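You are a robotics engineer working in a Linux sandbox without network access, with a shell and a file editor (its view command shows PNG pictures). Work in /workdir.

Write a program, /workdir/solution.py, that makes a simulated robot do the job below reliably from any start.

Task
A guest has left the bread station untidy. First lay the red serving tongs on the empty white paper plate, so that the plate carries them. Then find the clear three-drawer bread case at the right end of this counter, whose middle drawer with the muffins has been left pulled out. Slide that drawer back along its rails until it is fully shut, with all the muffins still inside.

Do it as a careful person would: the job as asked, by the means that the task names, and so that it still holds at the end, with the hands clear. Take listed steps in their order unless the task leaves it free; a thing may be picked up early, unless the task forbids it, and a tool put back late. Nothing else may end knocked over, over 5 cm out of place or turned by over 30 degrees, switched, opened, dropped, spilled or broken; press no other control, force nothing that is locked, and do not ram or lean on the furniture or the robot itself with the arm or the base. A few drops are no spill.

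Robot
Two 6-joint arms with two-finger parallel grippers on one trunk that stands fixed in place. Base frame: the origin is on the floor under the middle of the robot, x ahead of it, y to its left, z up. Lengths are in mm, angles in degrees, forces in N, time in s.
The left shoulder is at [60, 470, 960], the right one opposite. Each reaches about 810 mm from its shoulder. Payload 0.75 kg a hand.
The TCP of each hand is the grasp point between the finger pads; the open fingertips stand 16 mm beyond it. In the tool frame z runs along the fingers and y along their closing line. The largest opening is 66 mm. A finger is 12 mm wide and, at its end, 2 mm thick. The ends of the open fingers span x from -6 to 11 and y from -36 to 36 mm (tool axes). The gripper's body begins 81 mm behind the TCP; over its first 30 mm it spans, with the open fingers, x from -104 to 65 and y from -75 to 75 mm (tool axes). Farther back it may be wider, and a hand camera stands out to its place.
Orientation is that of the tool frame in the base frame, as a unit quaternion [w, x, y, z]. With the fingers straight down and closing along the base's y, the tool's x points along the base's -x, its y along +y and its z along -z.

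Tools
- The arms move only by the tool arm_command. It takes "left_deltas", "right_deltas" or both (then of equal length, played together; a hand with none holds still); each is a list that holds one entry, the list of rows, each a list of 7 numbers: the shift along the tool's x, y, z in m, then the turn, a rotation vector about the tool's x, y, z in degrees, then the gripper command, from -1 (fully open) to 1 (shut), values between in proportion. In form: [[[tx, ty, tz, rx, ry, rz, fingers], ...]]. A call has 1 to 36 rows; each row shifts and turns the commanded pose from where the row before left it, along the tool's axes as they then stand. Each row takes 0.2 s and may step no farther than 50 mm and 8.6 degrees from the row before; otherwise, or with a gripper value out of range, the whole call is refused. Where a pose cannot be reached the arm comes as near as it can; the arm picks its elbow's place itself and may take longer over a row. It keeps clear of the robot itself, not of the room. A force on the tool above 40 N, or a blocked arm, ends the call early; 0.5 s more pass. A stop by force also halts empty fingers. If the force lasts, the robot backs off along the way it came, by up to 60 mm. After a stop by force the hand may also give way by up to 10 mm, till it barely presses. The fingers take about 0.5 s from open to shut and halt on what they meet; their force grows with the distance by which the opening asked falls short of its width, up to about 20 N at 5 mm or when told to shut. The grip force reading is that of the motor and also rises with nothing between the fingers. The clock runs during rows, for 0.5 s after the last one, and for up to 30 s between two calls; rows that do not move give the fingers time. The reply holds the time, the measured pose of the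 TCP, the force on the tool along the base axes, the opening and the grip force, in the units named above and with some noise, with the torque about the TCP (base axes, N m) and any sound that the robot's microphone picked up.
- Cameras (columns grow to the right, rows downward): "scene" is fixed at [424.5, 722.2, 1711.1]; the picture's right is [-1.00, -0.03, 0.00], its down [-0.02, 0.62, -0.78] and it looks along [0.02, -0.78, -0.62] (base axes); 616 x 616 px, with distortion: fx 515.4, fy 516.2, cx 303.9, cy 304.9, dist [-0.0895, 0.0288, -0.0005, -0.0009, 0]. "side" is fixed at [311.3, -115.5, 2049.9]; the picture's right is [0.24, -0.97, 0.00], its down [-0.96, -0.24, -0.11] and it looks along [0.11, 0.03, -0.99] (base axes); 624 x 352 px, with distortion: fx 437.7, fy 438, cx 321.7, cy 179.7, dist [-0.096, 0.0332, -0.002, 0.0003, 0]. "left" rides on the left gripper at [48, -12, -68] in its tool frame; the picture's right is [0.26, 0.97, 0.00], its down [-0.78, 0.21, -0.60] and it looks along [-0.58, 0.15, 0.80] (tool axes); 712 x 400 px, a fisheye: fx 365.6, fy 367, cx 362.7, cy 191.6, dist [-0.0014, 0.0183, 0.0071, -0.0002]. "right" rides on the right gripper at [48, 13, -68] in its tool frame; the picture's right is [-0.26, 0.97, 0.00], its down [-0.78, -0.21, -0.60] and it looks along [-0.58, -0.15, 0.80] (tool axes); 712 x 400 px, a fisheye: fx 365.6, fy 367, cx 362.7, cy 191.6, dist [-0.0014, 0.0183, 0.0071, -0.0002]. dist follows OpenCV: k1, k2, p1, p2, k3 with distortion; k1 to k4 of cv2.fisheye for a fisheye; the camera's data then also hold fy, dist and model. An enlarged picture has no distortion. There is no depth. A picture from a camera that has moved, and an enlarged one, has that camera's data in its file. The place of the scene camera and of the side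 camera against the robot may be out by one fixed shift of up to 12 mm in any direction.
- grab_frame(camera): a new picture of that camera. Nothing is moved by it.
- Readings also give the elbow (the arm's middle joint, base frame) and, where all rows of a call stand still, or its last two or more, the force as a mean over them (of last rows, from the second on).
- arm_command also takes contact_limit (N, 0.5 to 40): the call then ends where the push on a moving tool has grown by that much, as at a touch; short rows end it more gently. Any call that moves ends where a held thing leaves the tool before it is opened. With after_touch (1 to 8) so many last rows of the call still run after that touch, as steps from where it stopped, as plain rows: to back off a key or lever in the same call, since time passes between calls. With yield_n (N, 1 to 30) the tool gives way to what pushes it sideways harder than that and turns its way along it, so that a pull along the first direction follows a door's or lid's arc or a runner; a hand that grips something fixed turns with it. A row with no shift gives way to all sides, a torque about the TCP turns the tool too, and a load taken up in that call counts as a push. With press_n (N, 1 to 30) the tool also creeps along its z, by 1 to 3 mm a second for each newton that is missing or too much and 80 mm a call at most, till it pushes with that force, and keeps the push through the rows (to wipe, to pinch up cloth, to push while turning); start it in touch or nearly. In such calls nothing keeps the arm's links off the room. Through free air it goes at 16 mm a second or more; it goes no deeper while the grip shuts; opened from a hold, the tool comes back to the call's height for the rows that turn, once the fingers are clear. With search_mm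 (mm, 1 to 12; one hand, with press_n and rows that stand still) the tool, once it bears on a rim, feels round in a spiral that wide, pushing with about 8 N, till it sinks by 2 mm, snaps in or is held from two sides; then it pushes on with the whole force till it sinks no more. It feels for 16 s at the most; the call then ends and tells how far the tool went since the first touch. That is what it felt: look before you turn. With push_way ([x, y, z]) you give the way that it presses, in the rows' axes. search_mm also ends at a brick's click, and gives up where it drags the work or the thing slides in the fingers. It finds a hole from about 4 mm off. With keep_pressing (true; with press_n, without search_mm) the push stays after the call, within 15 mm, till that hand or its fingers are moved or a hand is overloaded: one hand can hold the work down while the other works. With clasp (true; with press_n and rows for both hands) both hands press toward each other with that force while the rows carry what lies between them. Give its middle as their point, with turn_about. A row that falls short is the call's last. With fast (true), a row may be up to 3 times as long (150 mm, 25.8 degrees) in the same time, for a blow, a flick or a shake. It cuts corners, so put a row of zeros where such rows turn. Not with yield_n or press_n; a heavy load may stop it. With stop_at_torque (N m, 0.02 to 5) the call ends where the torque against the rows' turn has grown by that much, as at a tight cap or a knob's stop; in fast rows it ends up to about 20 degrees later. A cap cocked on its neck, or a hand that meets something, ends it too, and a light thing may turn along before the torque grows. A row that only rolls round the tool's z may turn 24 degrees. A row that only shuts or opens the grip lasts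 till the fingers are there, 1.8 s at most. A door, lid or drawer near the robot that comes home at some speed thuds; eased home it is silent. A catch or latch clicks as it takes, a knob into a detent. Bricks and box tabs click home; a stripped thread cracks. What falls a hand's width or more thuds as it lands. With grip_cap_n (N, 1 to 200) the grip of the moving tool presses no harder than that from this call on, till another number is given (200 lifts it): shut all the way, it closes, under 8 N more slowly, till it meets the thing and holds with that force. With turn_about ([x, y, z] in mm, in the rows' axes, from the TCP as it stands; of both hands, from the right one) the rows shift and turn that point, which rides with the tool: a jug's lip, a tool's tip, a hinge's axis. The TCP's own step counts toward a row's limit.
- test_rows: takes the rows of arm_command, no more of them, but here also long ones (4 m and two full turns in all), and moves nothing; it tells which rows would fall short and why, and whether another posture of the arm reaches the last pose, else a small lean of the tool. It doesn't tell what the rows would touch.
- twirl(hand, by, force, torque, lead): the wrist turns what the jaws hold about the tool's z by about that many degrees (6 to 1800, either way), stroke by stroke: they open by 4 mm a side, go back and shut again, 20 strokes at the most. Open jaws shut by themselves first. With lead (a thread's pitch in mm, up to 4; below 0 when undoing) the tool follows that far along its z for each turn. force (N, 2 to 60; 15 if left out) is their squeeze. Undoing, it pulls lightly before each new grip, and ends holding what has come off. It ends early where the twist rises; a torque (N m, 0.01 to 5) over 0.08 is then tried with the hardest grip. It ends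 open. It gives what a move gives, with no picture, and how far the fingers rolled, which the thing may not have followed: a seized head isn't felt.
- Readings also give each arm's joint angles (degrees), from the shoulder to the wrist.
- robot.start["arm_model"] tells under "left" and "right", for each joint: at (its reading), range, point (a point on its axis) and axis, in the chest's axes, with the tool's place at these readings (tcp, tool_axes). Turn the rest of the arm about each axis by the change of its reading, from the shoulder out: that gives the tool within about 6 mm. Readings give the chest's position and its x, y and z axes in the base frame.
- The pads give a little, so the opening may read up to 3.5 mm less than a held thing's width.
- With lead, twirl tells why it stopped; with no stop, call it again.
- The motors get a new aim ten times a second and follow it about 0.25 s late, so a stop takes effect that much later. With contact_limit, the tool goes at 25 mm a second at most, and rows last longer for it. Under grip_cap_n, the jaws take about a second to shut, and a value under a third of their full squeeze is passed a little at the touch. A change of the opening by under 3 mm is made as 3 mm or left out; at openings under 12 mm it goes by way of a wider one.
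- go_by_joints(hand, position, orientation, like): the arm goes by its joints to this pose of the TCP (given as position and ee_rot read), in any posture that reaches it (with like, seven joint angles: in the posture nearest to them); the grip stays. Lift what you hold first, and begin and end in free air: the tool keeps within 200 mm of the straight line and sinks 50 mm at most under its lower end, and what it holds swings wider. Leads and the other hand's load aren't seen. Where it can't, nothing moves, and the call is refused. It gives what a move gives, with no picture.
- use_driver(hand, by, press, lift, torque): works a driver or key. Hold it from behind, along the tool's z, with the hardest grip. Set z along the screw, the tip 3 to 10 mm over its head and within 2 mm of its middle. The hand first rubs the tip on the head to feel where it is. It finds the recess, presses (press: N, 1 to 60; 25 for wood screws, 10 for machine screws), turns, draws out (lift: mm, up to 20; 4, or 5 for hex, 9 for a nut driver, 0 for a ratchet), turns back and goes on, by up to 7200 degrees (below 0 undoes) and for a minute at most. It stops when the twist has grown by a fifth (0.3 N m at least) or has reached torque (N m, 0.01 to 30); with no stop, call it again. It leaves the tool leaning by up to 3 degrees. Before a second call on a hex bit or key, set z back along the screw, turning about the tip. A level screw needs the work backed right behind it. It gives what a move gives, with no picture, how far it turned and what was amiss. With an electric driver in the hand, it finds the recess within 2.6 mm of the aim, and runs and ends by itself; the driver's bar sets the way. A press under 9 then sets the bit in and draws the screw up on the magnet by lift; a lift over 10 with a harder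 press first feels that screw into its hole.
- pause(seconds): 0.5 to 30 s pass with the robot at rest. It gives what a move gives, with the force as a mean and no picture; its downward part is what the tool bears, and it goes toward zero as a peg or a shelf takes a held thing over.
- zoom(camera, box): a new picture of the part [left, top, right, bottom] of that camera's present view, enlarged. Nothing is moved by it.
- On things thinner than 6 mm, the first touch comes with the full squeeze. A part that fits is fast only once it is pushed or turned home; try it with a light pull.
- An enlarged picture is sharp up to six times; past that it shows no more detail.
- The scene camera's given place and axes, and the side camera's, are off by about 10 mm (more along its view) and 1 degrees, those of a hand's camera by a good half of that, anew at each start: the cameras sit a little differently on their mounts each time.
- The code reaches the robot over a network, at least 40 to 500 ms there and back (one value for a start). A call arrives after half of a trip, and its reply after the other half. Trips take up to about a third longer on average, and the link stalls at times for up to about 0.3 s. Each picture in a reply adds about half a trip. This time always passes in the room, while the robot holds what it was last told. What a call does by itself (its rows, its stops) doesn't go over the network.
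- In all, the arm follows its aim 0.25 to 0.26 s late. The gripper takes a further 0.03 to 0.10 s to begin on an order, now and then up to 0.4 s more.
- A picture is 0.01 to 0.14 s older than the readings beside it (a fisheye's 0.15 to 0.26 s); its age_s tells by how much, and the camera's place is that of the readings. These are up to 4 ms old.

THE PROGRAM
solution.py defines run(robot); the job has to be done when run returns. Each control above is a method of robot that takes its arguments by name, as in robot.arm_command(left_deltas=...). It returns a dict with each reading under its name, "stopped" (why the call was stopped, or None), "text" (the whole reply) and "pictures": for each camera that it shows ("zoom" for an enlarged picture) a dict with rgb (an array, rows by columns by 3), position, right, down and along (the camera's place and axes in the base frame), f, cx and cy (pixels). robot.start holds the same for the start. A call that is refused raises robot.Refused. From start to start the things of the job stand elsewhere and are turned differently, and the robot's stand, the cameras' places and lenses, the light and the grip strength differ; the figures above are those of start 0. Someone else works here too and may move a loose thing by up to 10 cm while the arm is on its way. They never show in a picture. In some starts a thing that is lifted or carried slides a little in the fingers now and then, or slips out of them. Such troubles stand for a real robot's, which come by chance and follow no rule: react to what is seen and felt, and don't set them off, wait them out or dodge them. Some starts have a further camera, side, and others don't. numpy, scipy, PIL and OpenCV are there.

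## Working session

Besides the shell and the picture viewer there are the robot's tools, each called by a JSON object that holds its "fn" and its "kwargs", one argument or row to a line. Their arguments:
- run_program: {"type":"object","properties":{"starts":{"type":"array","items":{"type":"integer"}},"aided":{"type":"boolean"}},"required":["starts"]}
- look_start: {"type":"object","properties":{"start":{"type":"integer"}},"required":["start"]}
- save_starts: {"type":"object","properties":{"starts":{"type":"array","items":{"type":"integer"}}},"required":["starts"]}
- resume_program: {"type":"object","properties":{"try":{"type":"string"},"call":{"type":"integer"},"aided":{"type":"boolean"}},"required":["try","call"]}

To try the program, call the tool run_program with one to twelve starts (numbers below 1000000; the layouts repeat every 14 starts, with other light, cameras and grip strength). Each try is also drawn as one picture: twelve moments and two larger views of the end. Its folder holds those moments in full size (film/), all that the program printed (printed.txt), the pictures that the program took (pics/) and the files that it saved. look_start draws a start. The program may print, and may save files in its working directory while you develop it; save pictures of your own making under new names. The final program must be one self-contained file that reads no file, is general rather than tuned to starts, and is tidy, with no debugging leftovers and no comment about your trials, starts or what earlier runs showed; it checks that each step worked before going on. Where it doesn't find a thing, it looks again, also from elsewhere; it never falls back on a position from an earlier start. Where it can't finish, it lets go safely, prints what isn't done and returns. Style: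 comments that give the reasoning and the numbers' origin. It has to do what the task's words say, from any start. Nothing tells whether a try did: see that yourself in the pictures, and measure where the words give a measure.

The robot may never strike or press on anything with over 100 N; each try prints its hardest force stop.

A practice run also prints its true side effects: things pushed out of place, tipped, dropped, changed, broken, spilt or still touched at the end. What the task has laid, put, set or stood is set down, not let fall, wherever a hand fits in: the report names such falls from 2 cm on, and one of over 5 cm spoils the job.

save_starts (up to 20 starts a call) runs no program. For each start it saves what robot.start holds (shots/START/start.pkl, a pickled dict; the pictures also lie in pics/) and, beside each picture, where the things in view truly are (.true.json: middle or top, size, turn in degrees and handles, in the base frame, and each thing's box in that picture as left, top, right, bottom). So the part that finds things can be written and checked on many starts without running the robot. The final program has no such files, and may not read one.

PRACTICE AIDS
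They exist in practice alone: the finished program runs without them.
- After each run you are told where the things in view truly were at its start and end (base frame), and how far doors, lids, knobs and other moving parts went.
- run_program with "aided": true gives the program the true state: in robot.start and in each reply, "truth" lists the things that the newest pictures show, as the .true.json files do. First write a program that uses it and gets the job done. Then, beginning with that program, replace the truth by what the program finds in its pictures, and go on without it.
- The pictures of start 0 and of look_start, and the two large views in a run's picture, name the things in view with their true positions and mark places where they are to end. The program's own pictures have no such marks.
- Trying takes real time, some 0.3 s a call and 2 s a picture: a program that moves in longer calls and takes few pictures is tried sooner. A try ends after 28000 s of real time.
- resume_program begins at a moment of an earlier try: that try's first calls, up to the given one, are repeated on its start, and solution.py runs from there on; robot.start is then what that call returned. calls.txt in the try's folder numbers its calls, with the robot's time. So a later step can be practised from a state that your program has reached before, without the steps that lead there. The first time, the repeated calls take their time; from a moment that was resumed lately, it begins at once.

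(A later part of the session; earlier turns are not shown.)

View /workdir/pics/m_a.png

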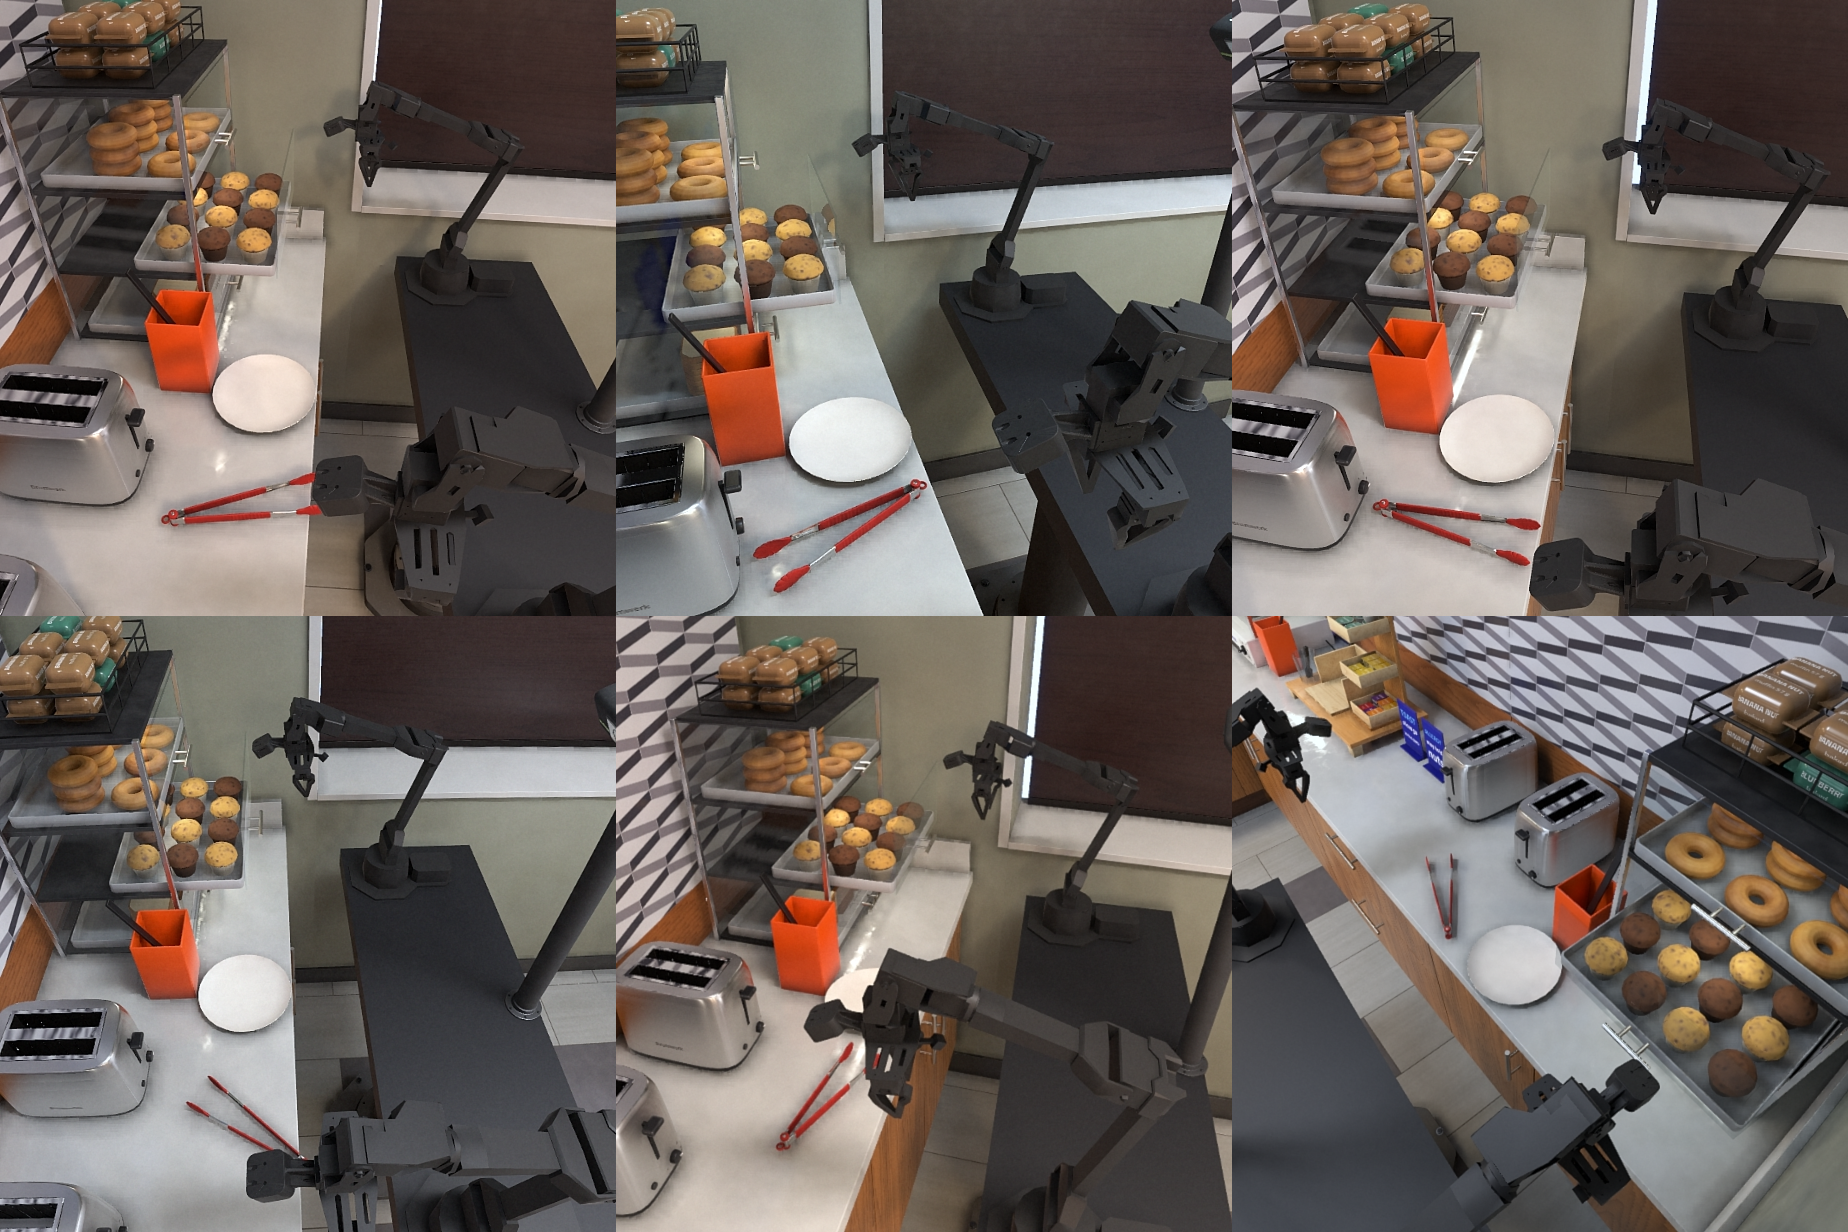

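View /workdir/pics/m_b.png

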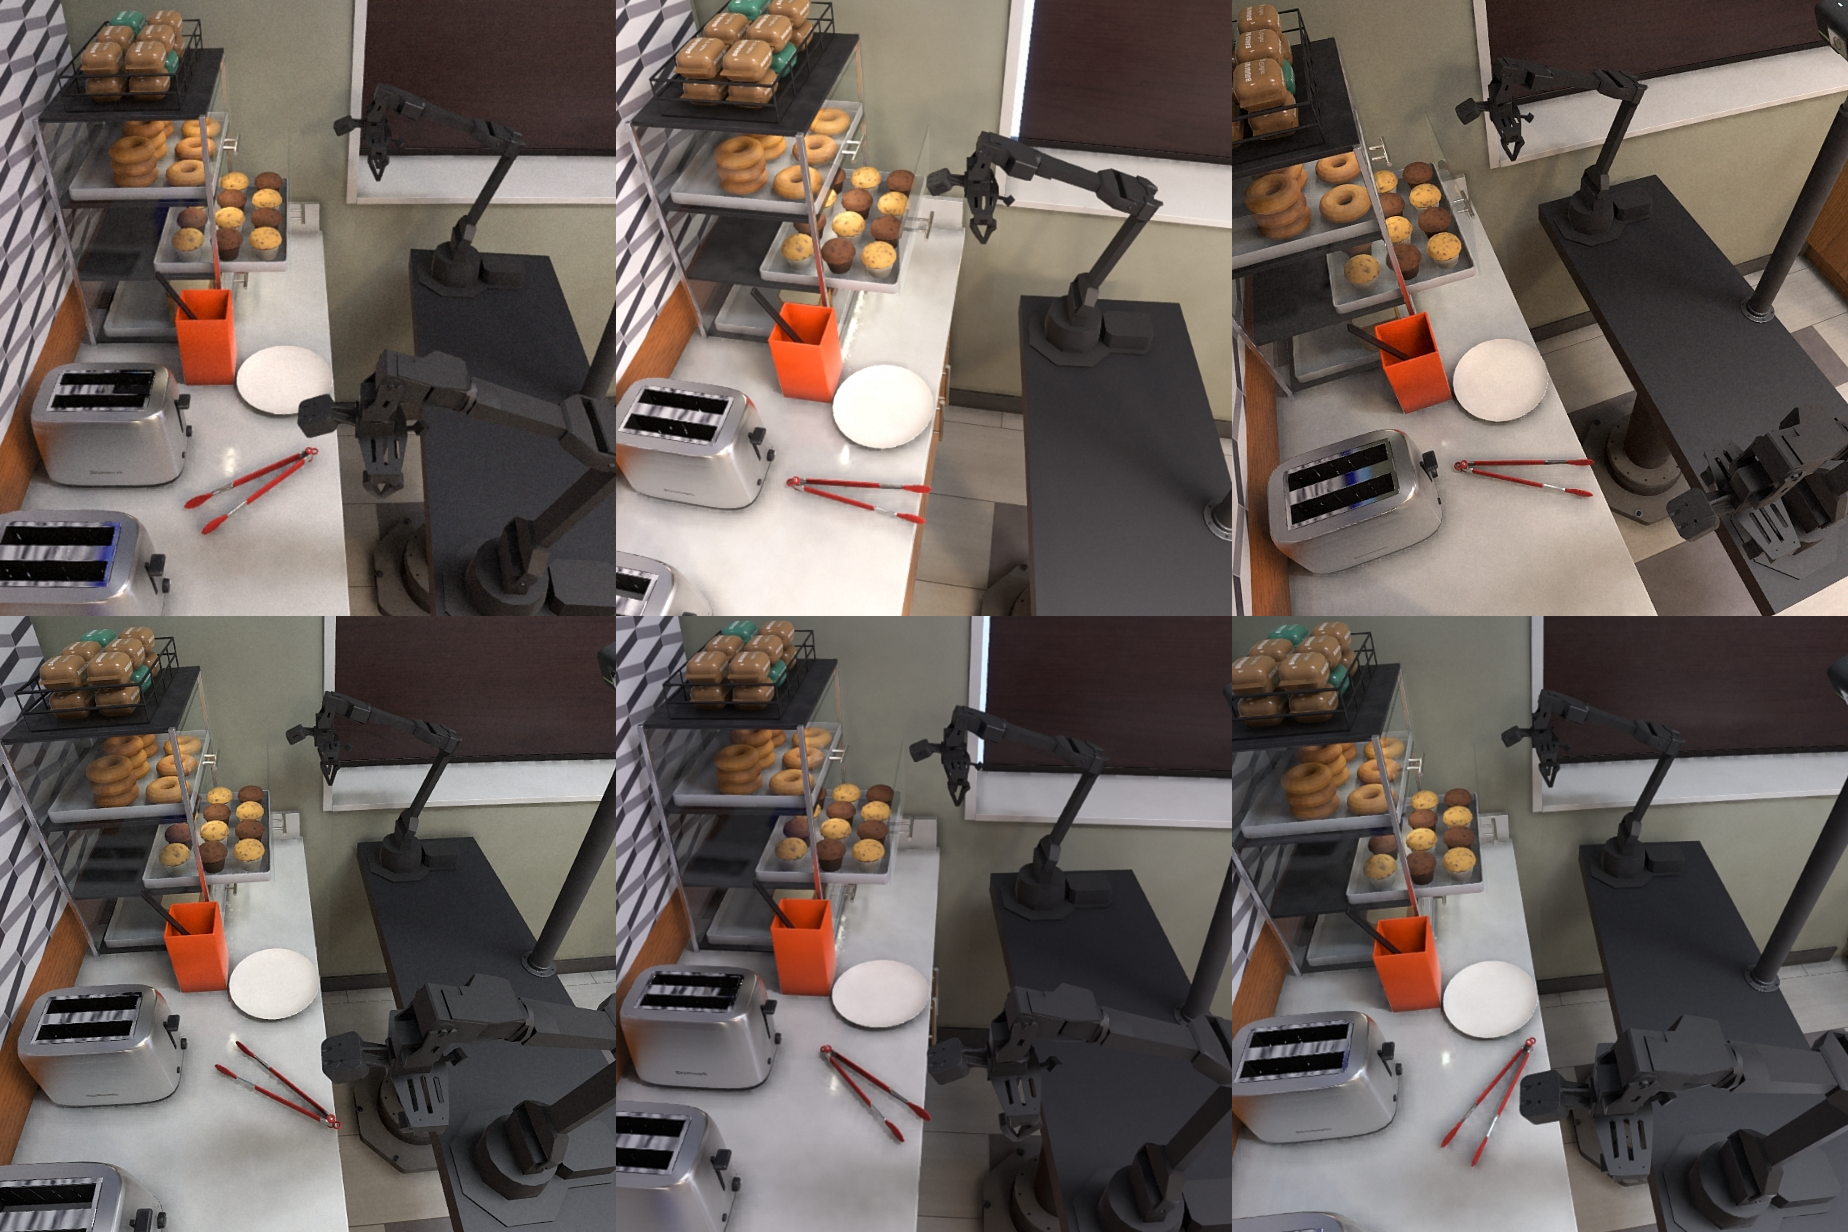

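```bash
cd /workdir; python3 -c "
import cv2,numpy as np
ims=[cv2.resize(cv2.imread(f'shots/{n}/pics/000_side.png'),(624,352)) for n in range(15)]
cv2.imwrite(f'pics/m_s.png',np.vstack([np.hstack(ims[i:i+3]) for i in range(0,15,3)]))
import pickle
for n in range(20):
    s=pickle.load(open(f'shots/{n}/start.pkl','rb'))
    print(n,[(k,p['rgb'].shape[:2],p['f'],p['position'].tolist()) for k,p in s['pictures'].items() if k in('side','left')])
"
```

```text
0 [('left', (400, 712), 365.6, [252.5, 456.2, 1226.4]), ('side', (352, 624), 437.7, [311.3, -115.5, 2049.9])]
1 [('left', (400, 712), 365.6, [252.5, 457.1, 1226.1]), ('side', (352, 624), 298.6, [353.3, -12.5, 2069.5])]
2 [('left', (400, 712), 365.6, [252.2, 457.0, 1226.3]), ('side', (352, 624), 372.1, [718.2, 131.0, 2052.7])]
3 [('left', (400, 712), 365.6, [252.6, 456.4, 1226.2]), ('side', (352, 624), 366.9, [45.8, 92.7, 2033.8])]
4 [('left', (400, 712), 365.6, [253.0, 455.9, 1225.7]), ('side', (352, 624), 432.4, [397.5, -161.3, 2056.8])]
5 [('left', (400, 712), 365.6, [253.0, 457.1, 1225.6]), ('side', (352, 624), 337.6, [496.8, -23.1, 2098.0])]
6 [('left', (400, 712), 365.6, [253.3, 457.1, 1225.4]), ('side', (352, 624), 439.6, [83.7, -44.7, 2008.1])]
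7 [('left', (400, 712), 365.6, [252.7, 456.0, 1225.6]), ('side', (352, 624), 442.8, [440.7, -231.4, 2159.3])]
8 [('left', (400, 712), 365.6, [252.9, 455.8, 1225.7]), ('side', (352, 624), 304.5, [158.7, 104.5, 2035.0])]
9 [('left', (400, 712), 365.6, [252.7, 456.7, 1225.6]), ('side', (352, 624), 379.6, [638.7, 78.4, 2025.6])]
10 [('left', (400, 712), 365.6, [252.9, 456.5, 1225.9]), ('side', (352, 624), 391.0, [500.5, -190.2, 2081.9])]
11 [('left', (400, 712), 365.6, [252.7, 457.0, 1225.8]), ('side', (352, 624), 442.8, [158.2, -83.3, 2025.6])]
12 [('left', (400, 712), 365.6, [252.7, 457.1, 1225.7]), ('side', (352, 624), 307.4, [473.7, -234.3, 2048.3])]
13 [('left', (400, 712), 365.6, [252.4, 456.0, 1226.0]), ('side', (352, 624), 427.7, [96.4, -99.4, 2009.3])]
14 [('left', (400, 712), 365.6, [252.8, 456.1, 1226.2]), ('side', (352, 624), 284.3, [531.2, -174.8, 2044.0])]
15 [('left', (400, 712), 365.6, [252.5, 457.0, 1226.2]), ('side', (352, 624), 349.8, [335.8, -227.0, 2037.2])]
16 [('left', (400, 712), 365.6, [252.4, 457.0, 1226.4]), ('side', (352, 624), 442.8, [122.8, 38.5, 2010.4])]
17 [('left', (400, 712), 365.6, [252.8, 456.4, 1226.0]), ('side', (352, 624), 442.8, [82.0, -147.9, 2039.2])]
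18 [('left', (400, 712), 365.6, [252.8, 456.1, 1225.6]), ('side', (352, 624), 440.2, [56.5, -57.2, 2006.9])]
19 [('left', (400, 712), 365.6, [252.8, 457.1, 1225.7]), ('side', (352, 624), 442.8, [570.4, -53.1, 2088.3])]
```

View /workdir/pics/m_s.png

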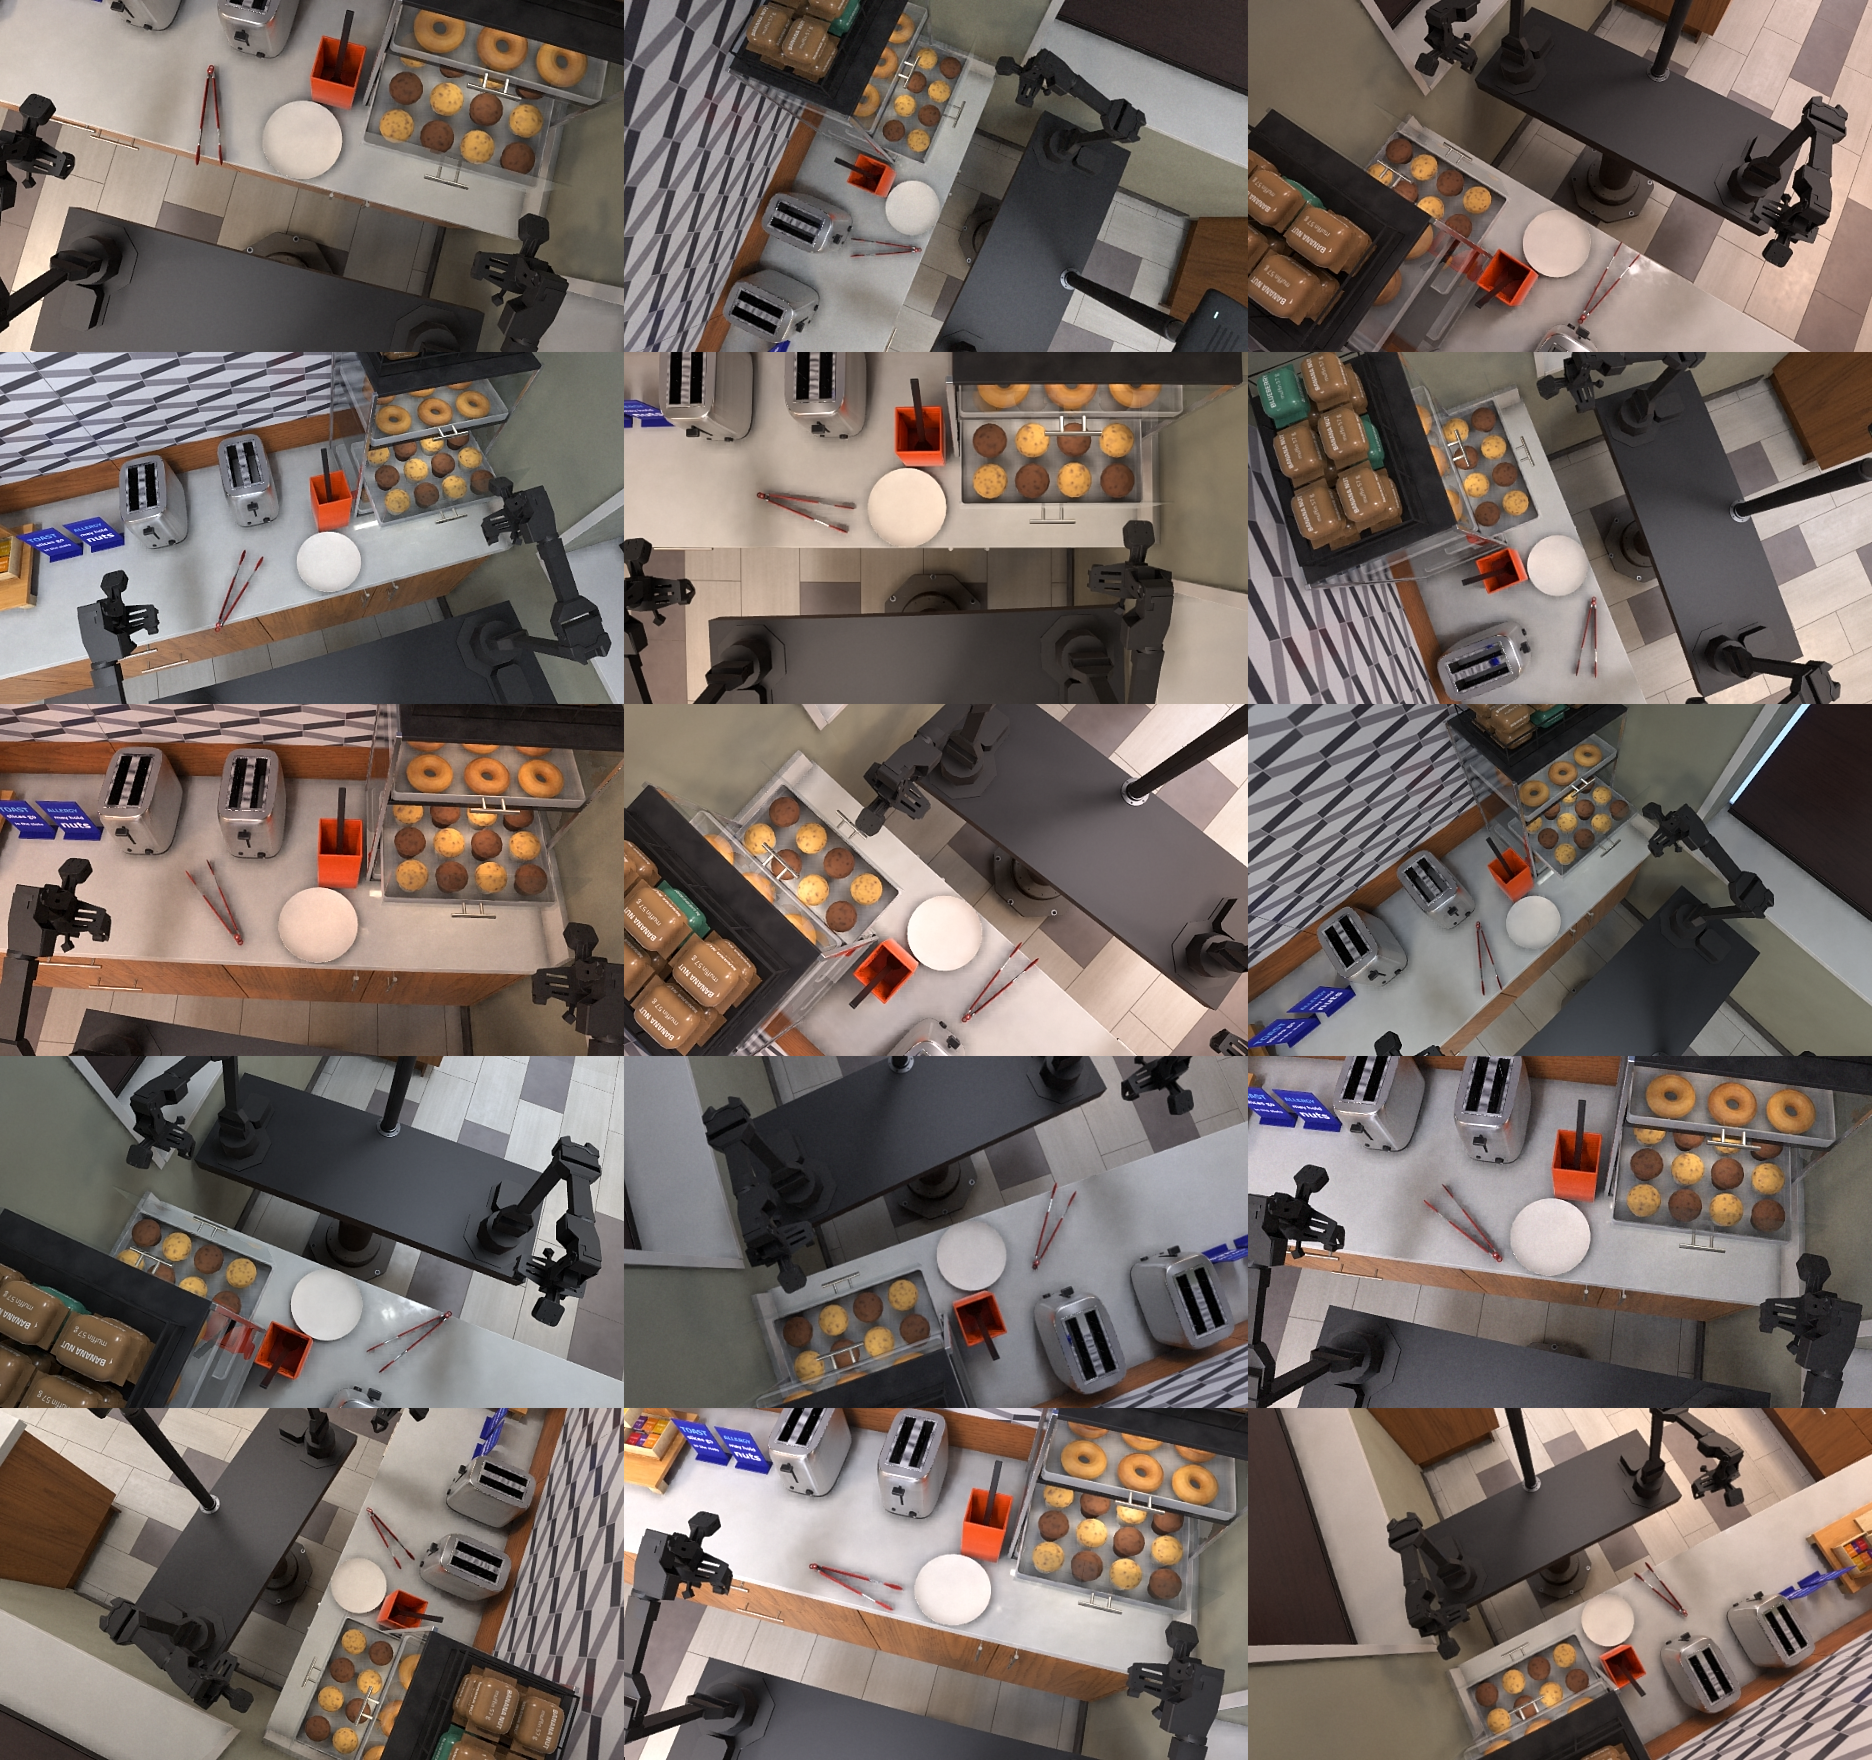

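{"fn": "save_starts", "kwargs": {
  "starts": [20,21,22,23,24,25,26,27,28,29,30,31,32,33,34,35,36,37,38,39]
}}

```text
shots/20: start.pkl, pics/000_scene.true.json, pics/000_right.true.json, pics/000_left.true.json, pics/000_side.true.json
shots/21: start.pkl, pics/000_scene.true.json, pics/000_right.true.json, pics/000_left.true.json, pics/000_side.true.json
shots/22: start.pkl, pics/000_scene.true.json, pics/000_right.true.json, pics/000_left.true.json, pics/000_side.true.json
shots/23: start.pkl, pics/000_scene.true.json, pics/000_right.true.json, pics/000_left.true.json, pics/000_side.true.json
shots/24: start.pkl, pics/000_scene.true.json, pics/000_right.true.json, pics/000_left.true.json, pics/000_side.true.json
shots/25: start.pkl, pics/000_scene.true.json, pics/000_right.true.json, pics/000_left.true.json, pics/000_side.true.json
shots/26: start.pkl, pics/000_scene.true.json, pics/000_right.true.json, pics/000_left.true.json, pics/000_side.true.json
shots/27: start.pkl, pics/000_scene.true.json, pics/000_right.true.json, pics/000_left.true.json, pics/000_side.true.json
shots/28: start.pkl, pics/000_scene.true.json, pics/000_right.true.json, pics/000_left.true.json, pics/000_side.true.json
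shots/29: start.pkl, pics/000_scene.true.json, pics/000_right.true.json, pics/000_left.true.json, pics/000_side.true.json
shots/30: start.pkl, pics/000_scene.true.json, pics/000_right.true.json, pics/000_left.true.json, pics/000_side.true.json
shots/31: start.pkl, pics/000_scene.true.json, pics/000_right.true.json, pics/000_left.true.json, pics/000_side.true.json
shots/32: start.pkl, pics/000_scene.true.json, pics/000_right.true.json, pics/000_left.true.json, pics/000_side.true.json
shots/33: start.pkl, pics/000_scene.true.json, pics/000_right.true.json, pics/000_left.true.json, pics/000_side.true.json
shots/34: start.pkl, pics/000_scene.true.json, pics/000_right.true.json, pics/000_left.true.json, pics/000_side.true.json
shots/35: start.pkl, pics/000_scene.true.json, pics/000_right.true.json, pics/000_left.true.json, pics/000_side.true.json
shots/36: start.pkl, pics/000_scene.true.json, pics/000_right.true.json, pics/000_left.true.json, pics/000_side.true.json
shots/37: start.pkl, pics/000_scene.true.json, pics/000_right.true.json, pics/000_left.true.json, pics/000_side.true.json
shots/38: start.pkl, pics/000_scene.true.json, pics/000_right.true.json, pics/000_left.true.json, pics/000_side.true.json
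shots/39: start.pkl, pics/000_scene.true.json, pics/000_right.true.json, pics/000_left.true.json, pics/000_side.true.json
```

```bash
cd /workdir; cat > solution.py <<'E'
import numpy as np, time
def run(robot):
    print([m for m in dir(robot) if not m.startswith('_')])
    print(list(robot.start.keys()))
    def show(r):
        print({k:(v if k!='pictures' else {c:{a:(b if a!='rgb' else b.shape) for a,b in p.items()} for c,p in v.items()}) for k,v in r.items() if k not in('truth',)})
        print('truth',r.get('truth') and str(r['truth'])[:600])
    show(robot.zoom(camera='scene',box=[150,440,330,560]))
    show(robot.zoom(camera='side',box=[150,55,270,175]))
    robot.zoom(camera='scene',box=[120,80,340,300])
    robot.zoom(camera='side',box=[350,0,590,240])
    robot.zoom(camera='scene',box=[130,270,330,450])
    show(robot.test_rows(left_deltas=[[[0,0,0.3,0,0,0,-1],[-0.4,0,0,0,0,0,-1]]]))
    show(robot.arm_command(left_deltas=[[[0,0,0.01,0,0,0,1]]*3]))
    show(robot.pause(seconds=0.5))
    show(robot.grab_frame(camera='left'))
    show(robot.zoom(camera='left',box=[200,50,560,300]))
    show(robot.go_by_joints(hand='right',position=[330,-350,1110],orientation=[0.0,0.7071,0.0,0.7071]))
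    robot.grab_frame(camera='right')
    robot.grab_frame(camera='scene')
E
```

```text
(no output)
```

{"fn": "run_program", "kwargs": {
  "starts": [0],
  "aided": true
}}

```text
start 0: the program ran to its end; ended at 7 s after 13 calls; force stops 0; side effects: none; picture: runs/003_start0/film.png
truly, at the start (base frame, mm): roll tongs middle [520.0, 246.0, 880.0], turned -165.0 degrees; paper plate middle [516.0, -1.0, 873.0], turned -91.0 degrees; muffin drawer middle [600.0, -353.0, 1096.0], slid to 150.0 (shut 0.0, open 230.0); muffin middle [548.0, -491.0, 1104.0], turned -13.0 degrees; muffin middle [551.0, -397.0, 1104.0], turned 11.0 degrees; muffin middle [552.0, -306.0, 1104.0], turned 176.0 degrees; muffin middle [636.0, -492.0, 1104.0], turned -116.0 degrees; muffin middle [639.0, -399.0, 1104.0], turned 85.0 degrees; muffin middle [553.0, -215.0, 1104.0], turned 133.0 degrees; muffin middle [640.0, -309.0, 1104.0], turned 72.0 degrees; bagel middle [708.0, -474.0, 1273.0]; muffin middle [641.0, -216.0, 1104.0], turned 47.0 degrees; muffin middle [726.0, -493.0, 1104.0], turned -87.0 degrees; muffin middle [727.0, -401.0, 1104.0], turned 95.0 degrees; bagel middle [709.0, -356.0, 1273.0]
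truly, at the end (base frame, mm): roll tongs middle [520.0, 246.0, 880.0], turned -165.0 degrees; paper plate middle [516.0, -1.0, 873.0], turned -91.0 degrees; muffin drawer middle [600.0, -353.0, 1096.0], slid to 150.0 (shut 0.0, open 230.0); muffin middle [551.0, -397.0, 1104.0], turned 11.0 degrees; muffin middle [552.0, -306.0, 1104.0], turned 176.0 degrees; muffin middle [548.0, -491.0, 1104.0], turned -13.0 degrees; muffin middle [553.0, -215.0, 1104.0], turned 133.0 degrees; muffin middle [639.0, -399.0, 1104.0], turned 85.0 degrees; muffin middle [640.0, -309.0, 1104.0], turned 72.0 degrees; muffin middle [636.0, -492.0, 1104.0], turned -116.0 degrees; muffin middle [641.0, -216.0, 1104.0], turned 47.0 degrees; muffin middle [727.0, -401.0, 1104.0], turned 95.0 degrees; muffin middle [729.0, -309.0, 1104.0], turned 96.0 degrees; muffin middle [726.0, -493.0, 1104.0], turned -87.0 degrees; bagel middle [709.0, -356.0, 1273.0]; muffin middle [730.0, -217.0, 1104.0], turned 159.0 degrees
truly, parts that move: muffin drawer slides from 0 (shut) to 230 (open) mm: 150 at the start, 150 to 150 on the way, 150 at the end
ze': [216.0, 216.0, 17.0], 'yaw': -91.0, 'tilt': 0, 'foot_top_z': [865.0, 882.0]}, {'name': 'muffin drawer', 'centre': [600.0, -353.0, 1096.0], 'handles': [[463.0, -350.0, 1096.0]], 'moves': 'slides', 'axis': [-1.0, 0.02, 0.0], 'now': 150.0, 'shut_open': [0.0, 230.0]}, {'name': 'muffin', 'centre': [548.0, -491.0, 1104.0], 'size': [76.0, 76.0, 68.0], 'yaw': -13
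{'stopped': None, 'text': 'time_s: 7.0\nleft_position: [303.0, 469.6, 1125.2]\nleft_ee_rot: [-0.012, 0.0, 1.0, 0.001]\nleft_ft_force: [11.7, 0.7, 9.0]\nleft_ft_torque: [-0.01, 0.41, -0.01]\nleft_gripper_width: 0.0\nleft_grip_force: 13.8\nleft_joint angles: [0.2, -19.8, 0.0, 97.8, -0.1, 103.5, 0.1]\nleft_elbow: [15.0, 470.3, 1261.8]\nright_position: [332.0, -349.9, 1105.6]\nright_ee_rot: [0.003, 0.713, -0.003, 0.701]\nright_ft_force: [5.7, 11.8, 0.9]\nright_ft_torque: [0.08, -0.03, -0.43]\nright_gripper_width: 66.0\nright_grip_force: 0.2\nright_joint angles: [59.3, -36.2, 0.0, 151.6, -103.1, 62.5, -61.7]\nright_elbow: [-6.1, -580.9, 1236.9]\nchest position: [-0.1, -0.0, 960.1]\nchest axes: [[1.0, 0.0, 0.0], [0.0, 1.0, 0.0], [0.0, 0.0, 1.0]]', 'time_s': 7.0, 'left_position': [303.0, 469.6, 1125.2], 'left_ee_rot': [-0.012, 0.0, 1.0, 0.001], 'left_ft_force': [11.7, 0.7, 9.0], 'left_ft_torque': [-0.01, 0.41, -0.01], 'left_gripper_width': 0.0, 'left_grip_force': 13.8, 'left_joint angles': [0.2, -19.8, 0.0, 97.8, -0.1, 103.5, 0.1], 'left_elbow': [15.0, 470.3, 1261.8], 'right_position': [332.0, -349.9, 1105.6], 'right_ee_rot': [0.003, 0.713, -0.003, 0.701], 'right_ft_force': [5.7, 11.8, 0.9], 'right_ft_torque': [0.08, -0.03, -0.43], 'right_gripper_width': 66.0, 'right_grip_force': 0.2, 'right_joint angles': [59.3, -36.2, 0.0, 151.6, -103.1, 62.5, -61.7], 'right_elbow': [-6.1, -580.9, 1236.9], 'chest position': [-0.1, -0.0, 960.1], 'chest axes': [[1.0, 0.0, 0.0], [0.0, 1.0, 0.0], [0.0, 0.0, 1.0]], 'pictures': {}}
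truth [{'name': 'roll tongs', 'centre': [520.0, 246.0, 880.0], 'size': [269.0, 45.0, 30.0], 'yaw': -165.0, 'tilt': 0, 'foot_top_z': [865.0, 895.0], 'handles': [[547.0, 268.0, 880.0]]}, {'name': 'paper plate', 'centre': [516.0, -1.0, 873.0], 'size': [216.0, 216.0, 17.0], 'yaw': -91.0, 'tilt': 0, 'foot_top_z': [865.0, 882.0]}, {'name': 'muffin drawer', 'centre': [600.0, -353.0, 1096.0], 'handles': [[463.0, -350.0, 1096.0]], 'moves': 'slides', 'axis': [-1.0, 0.02, 0.0], 'now': 150.0, 'shut_open': [0.0, 230.0]}, {'name': 'muffin', 'centre': [551.0, -397.0, 1104.0], 'size': [76.0, 76.0, 68.0], 'yaw': 11.
```

```bash
cd /workdir; ls -R runs/003_start0 | head -60; cat runs/003_start0/calls.txt; cut -c1-420 runs/003_start0/printed.txt | grep -v ^truth; grep -o "'pictures'.*" runs/003_start0/printed.txt | cut -c1-700
```

```text
runs/003_start0:
calls.txt
film
film.png
pics
printed.txt
solution.py

runs/003_start0/film:
00_0s.png
01_0s.png
02_7s.png
03_7s.png
04_7s.png
05_7s.png
06_7s.png
07_7s.png
08_7s.png
09_7s.png
10_7s.png
11_7s.png

runs/003_start0/pics:
000_left.json
000_left.png
000_right.json
000_right.png
000_scene.json
000_scene.png
000_side.json
000_side.png
001_zoom.json
001_zoom.png
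002_zoom.json
002_zoom.png
003_zoom.json
003_zoom.png
004_zoom.json
004_zoom.png
005_zoom.json
005_zoom.png
009_left.json
009_left.png
010_zoom.json
010_zoom.png
013_right.json
013_right.png
014_scene.json
014_scene.png
1 0.1 s zoom
2 0.3 s zoom
3 0.5 s zoom
4 0.6 s zoom
5 0.8 s zoom
6 1.0 s test_rows
7 2.7 s arm_command
8 3.8 s pause
9 3.9 s grab_frame
10 4.1 s zoom
11 7.0 s go_by_joints
12 7.1 s grab_frame
13 7.3 s grab_frame
['Refused', 'start']
['stopped', 'text', 'time_s', 'left_position', 'left_ee_rot', 'left_ft_force', 'left_ft_torque', 'left_gripper_width', 'left_grip_force', 'left_joint angles', 'left_elbow', 'right_position', 'right_ee_rot', 'right_ft_force', 'right_ft_torque', 'right_gripper_width', 'right_grip_force', 'right_joint angles', 'right_elbow', 'chest position', 'chest axes', 'truth', 'pictures', 'arm_model']
{'stopped': None, 'text': '3.33 times; it has an f, cx and cy of its own', '3.33 times; it has an f, cx and cy of its own': '', 'pictures': {'zoom': {'position': array([ 424.5,  722.2, 1711.1]), 'right': array([-0.9995, -0.0315,  0.    ]), 'down': array([-0.0197,  0.6247, -0.7806]), 'along': array([ 0.0246, -0.7802, -0.625 ]), 'f': 1716.8, 'cx': 526.6, 'cy': -354.8, 'age_s': 0.097, 'rgb': (616, 616, 3)}}}
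{'stopped': None, 'text': '2.86 times; it has an f, cx and cy of its own', '2.86 times; it has an f, cx and cy of its own': '', 'pictures': {'zoom': {'position': array([ 311.3, -115.5, 2049.9]), 'right': array([ 0.2411, -0.9705,  0.    ]), 'down': array([-0.9644, -0.2396, -0.1117]), 'along': array([ 0.1085,  0.0269, -0.9937]), 'f': 1252.5, 'cx': 636.8, 'cy': 363.3, 'age_s': 0.108, 'rgb': (350, 624, 3)}}}
{'stopped': None, 'text': 'left hand would fall short: row 2 (row 2: the arm is stretched; short by 43.0 mm and 0.0 degrees; no clear posture reaches the last pose from here; it does with the tool turned by [0.0, -30.0, 0.0] degrees about the base axes)', 'left hand would fall short': 'row 2 (row 2: the arm is stretched; short by 43.0 mm and 0.0 degrees; no clear posture reaches the last pose from here; it does with 
{'stopped': None, 'text': "time_s: 2.7\nleft_position: [303.1, 469.6, 1125.2]\nleft_ee_rot: [-0.012, 0.0, 1.0, 0.001]\nleft_ft_force: [11.6, -0.2, 9.3]\nleft_ft_torque: [0.01, 0.39, 0.01]\nleft_gripper_width: 0.0\nleft_grip_force: 14.2\nleft_joint angles: [0.2, -19.8, 0.0, 97.7, -0.1, 103.5, 0.1]\nleft_elbow: [15.0, 470.3, 1261.8]\nright_position: [300.1, -470.2, 1157.2]\nright_ee_rot: [-0.004, -0.001, 1.0, -0.001]\n
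{'stopped': None, 'text': 'time_s: 3.8\nleft_position: [303.1, 469.6, 1125.2]\nleft_ee_rot: [-0.012, 0.0, 1.0, 0.001]\nleft_ft_force: [11.8, 0.5, 9.2]\nleft_mean force: [11.99, 0.22, 8.71]\nleft_ft_torque: [0.03, 0.41, -0.02]\nleft_gripper_width: 0.0\nleft_grip_force: 13.8\nleft_joint angles: [0.2, -19.8, 0.0, 97.7, -0.1, 103.5, 0.1]\nleft_elbow: [15.0, 470.3, 1261.8]\nright_position: [300.1, -470.2, 1157.2]\nright_e
{'stopped': None, 'text': 'taken', 'taken': '', 'pictures': {'left': {'position': array([ 256.7,  455.8, 1194.6]), 'right': array([-0.2568,  0.9664,  0.0083]), 'down': array([0.7901, 0.2049, 0.5777]), 'along': array([ 0.5566,  0.1548, -0.8162]), 'f': 365.6, 'cx': 362.7, 'cy': 191.6, 'fy': 367.0, 'dist': array([-0.0014,  0.0183,  0.0071, -0.0002]), 'model': 'fisheye', 'age_s': 0.26, 'rgb': (400, 712, 3)}}}
{'stopped': None, 'text': '1.71 times; it has an f, cx and cy of its own', '1.71 times; it has an f, cx and cy of its own': '', 'pictures': {'zoom': {'position': array([ 256.7,  455.8, 1194.6]), 'right': array([-0.2568,  0.9664,  0.0083]), 'down': array([0.7901, 0.2049, 0.5777]), 'along': array([ 0.5566,  0.1548, -0.8162]), 'f': 626.7, 'cx': 315.4, 'cy': 391.5, 'age_s': 0.24, 'rgb': (712, 712, 3)}}}
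{'stopped': None, 'text': 'time_s: 7.0\nleft_position: [303.0, 469.6, 1125.2]\nleft_ee_rot: [-0.012, 0.0, 1.0, 0.001]\nleft_ft_force: [11.7, 0.7, 9.0]\nleft_ft_torque: [-0.01, 0.41, -0.01]\nleft_gripper_width: 0.0\nleft_grip_force: 13.8\nleft_joint angles: [0.2, -19.8, 0.0, 97.8, -0.1, 103.5, 0.1]\nleft_elbow: [15.0, 470.3, 1261.8]\nright_position: [332.0, -349.9, 1105.6]\nright_ee_rot: [0.003, 0.713, -0.003, 0.701]\
'pictures', 'arm_model']
'pictures': {'zoom': {'position': array([ 424.5,  722.2, 1711.1]), 'right': array([-0.9995, -0.0315,  0.    ]), 'down': array([-0.0197,  0.6247, -0.7806]), 'along': array([ 0.0246, -0.7802, -0.625 ]), 'f': 1716.8, 'cx': 526.6, 'cy': -354.8, 'age_s': 0.097, 'rgb': (616, 616, 3)}}}
'pictures': {'zoom': {'position': array([ 311.3, -115.5, 2049.9]), 'right': array([ 0.2411, -0.9705,  0.    ]), 'down': array([-0.9644, -0.2396, -0.1117]), 'along': array([ 0.1085,  0.0269, -0.9937]), 'f': 1252.5, 'cx': 636.8, 'cy': 363.3, 'age_s': 0.108, 'rgb': (350, 624, 3)}}}
'pictures': {}}
'pictures': {}}
'pictures': {}}
'pictures': {'left': {'position': array([ 256.7,  455.8, 1194.6]), 'right': array([-0.2568,  0.9664,  0.0083]), 'down': array([0.7901, 0.2049, 0.5777]), 'along': array([ 0.5566,  0.1548, -0.8162]), 'f': 365.6, 'cx': 362.7, 'cy': 191.6, 'fy': 367.0, 'dist': array([-0.0014,  0.0183,  0.0071, -0.0002]), 'model': 'fisheye', 'age_s': 0.26, 'rgb': (400, 712, 3)}}}
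'pictures': {'zoom': {'position': array([ 256.7,  455.8, 1194.6]), 'right': array([-0.2568,  0.9664,  0.0083]), 'down': array([0.7901, 0.2049, 0.5777]), 'along': array([ 0.5566,  0.1548, -0.8162]), 'f': 626.7, 'cx': 315.4, 'cy': 391.5, 'age_s': 0.24, 'rgb': (712, 712, 3)}}}
'pictures': {}}
```

```bash
cd /workdir; cat > mont.py <<'E'
import cv2,numpy as np,sys
def mont(files,cols,out,h=None,label=True):
    ims=[cv2.imread(f) if isinstance(f,str) else f for f in files]
    if h: ims=[cv2.resize(i,(int(round(i.shape[1]*h/i.shape[0])),h),interpolation=cv2.INTER_AREA) for i in ims]
    if label:
        for i,f in zip(ims,files):
            if isinstance(f,str): cv2.putText(i,f.replace('runs/','').replace('/pics','').replace('.png',''),(3,13),0,0.42,(0,255,255),1)
    rows=[]
    for k in range(0,len(ims),cols):
        r=ims[k:k+cols]; H=max(i.shape[0] for i in r)
        rows.append(np.hstack([np.pad(i,((0,H-i.shape[0]),(0,0),(0,0))) for i in r]))
    W=max(r.shape[1] for r in rows)
    cv2.imwrite(out,np.vstack([np.pad(r,((0,0),(0,W-r.shape[1]),(0,0))) for r in rows]))
if __name__=='__main__':
    mont(sys.argv[3:],int(sys.argv[1]),'/workdir/pics/m.png',int(sys.argv[2]) or None)
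E
cd runs/003_start0/pics; python3 ../../../mont.py 3 0 001_zoom.png 003_zoom.png 005_zoom.png 002_zoom.png 004_zoom.png 013_right.png
```

```text
(no output)
```

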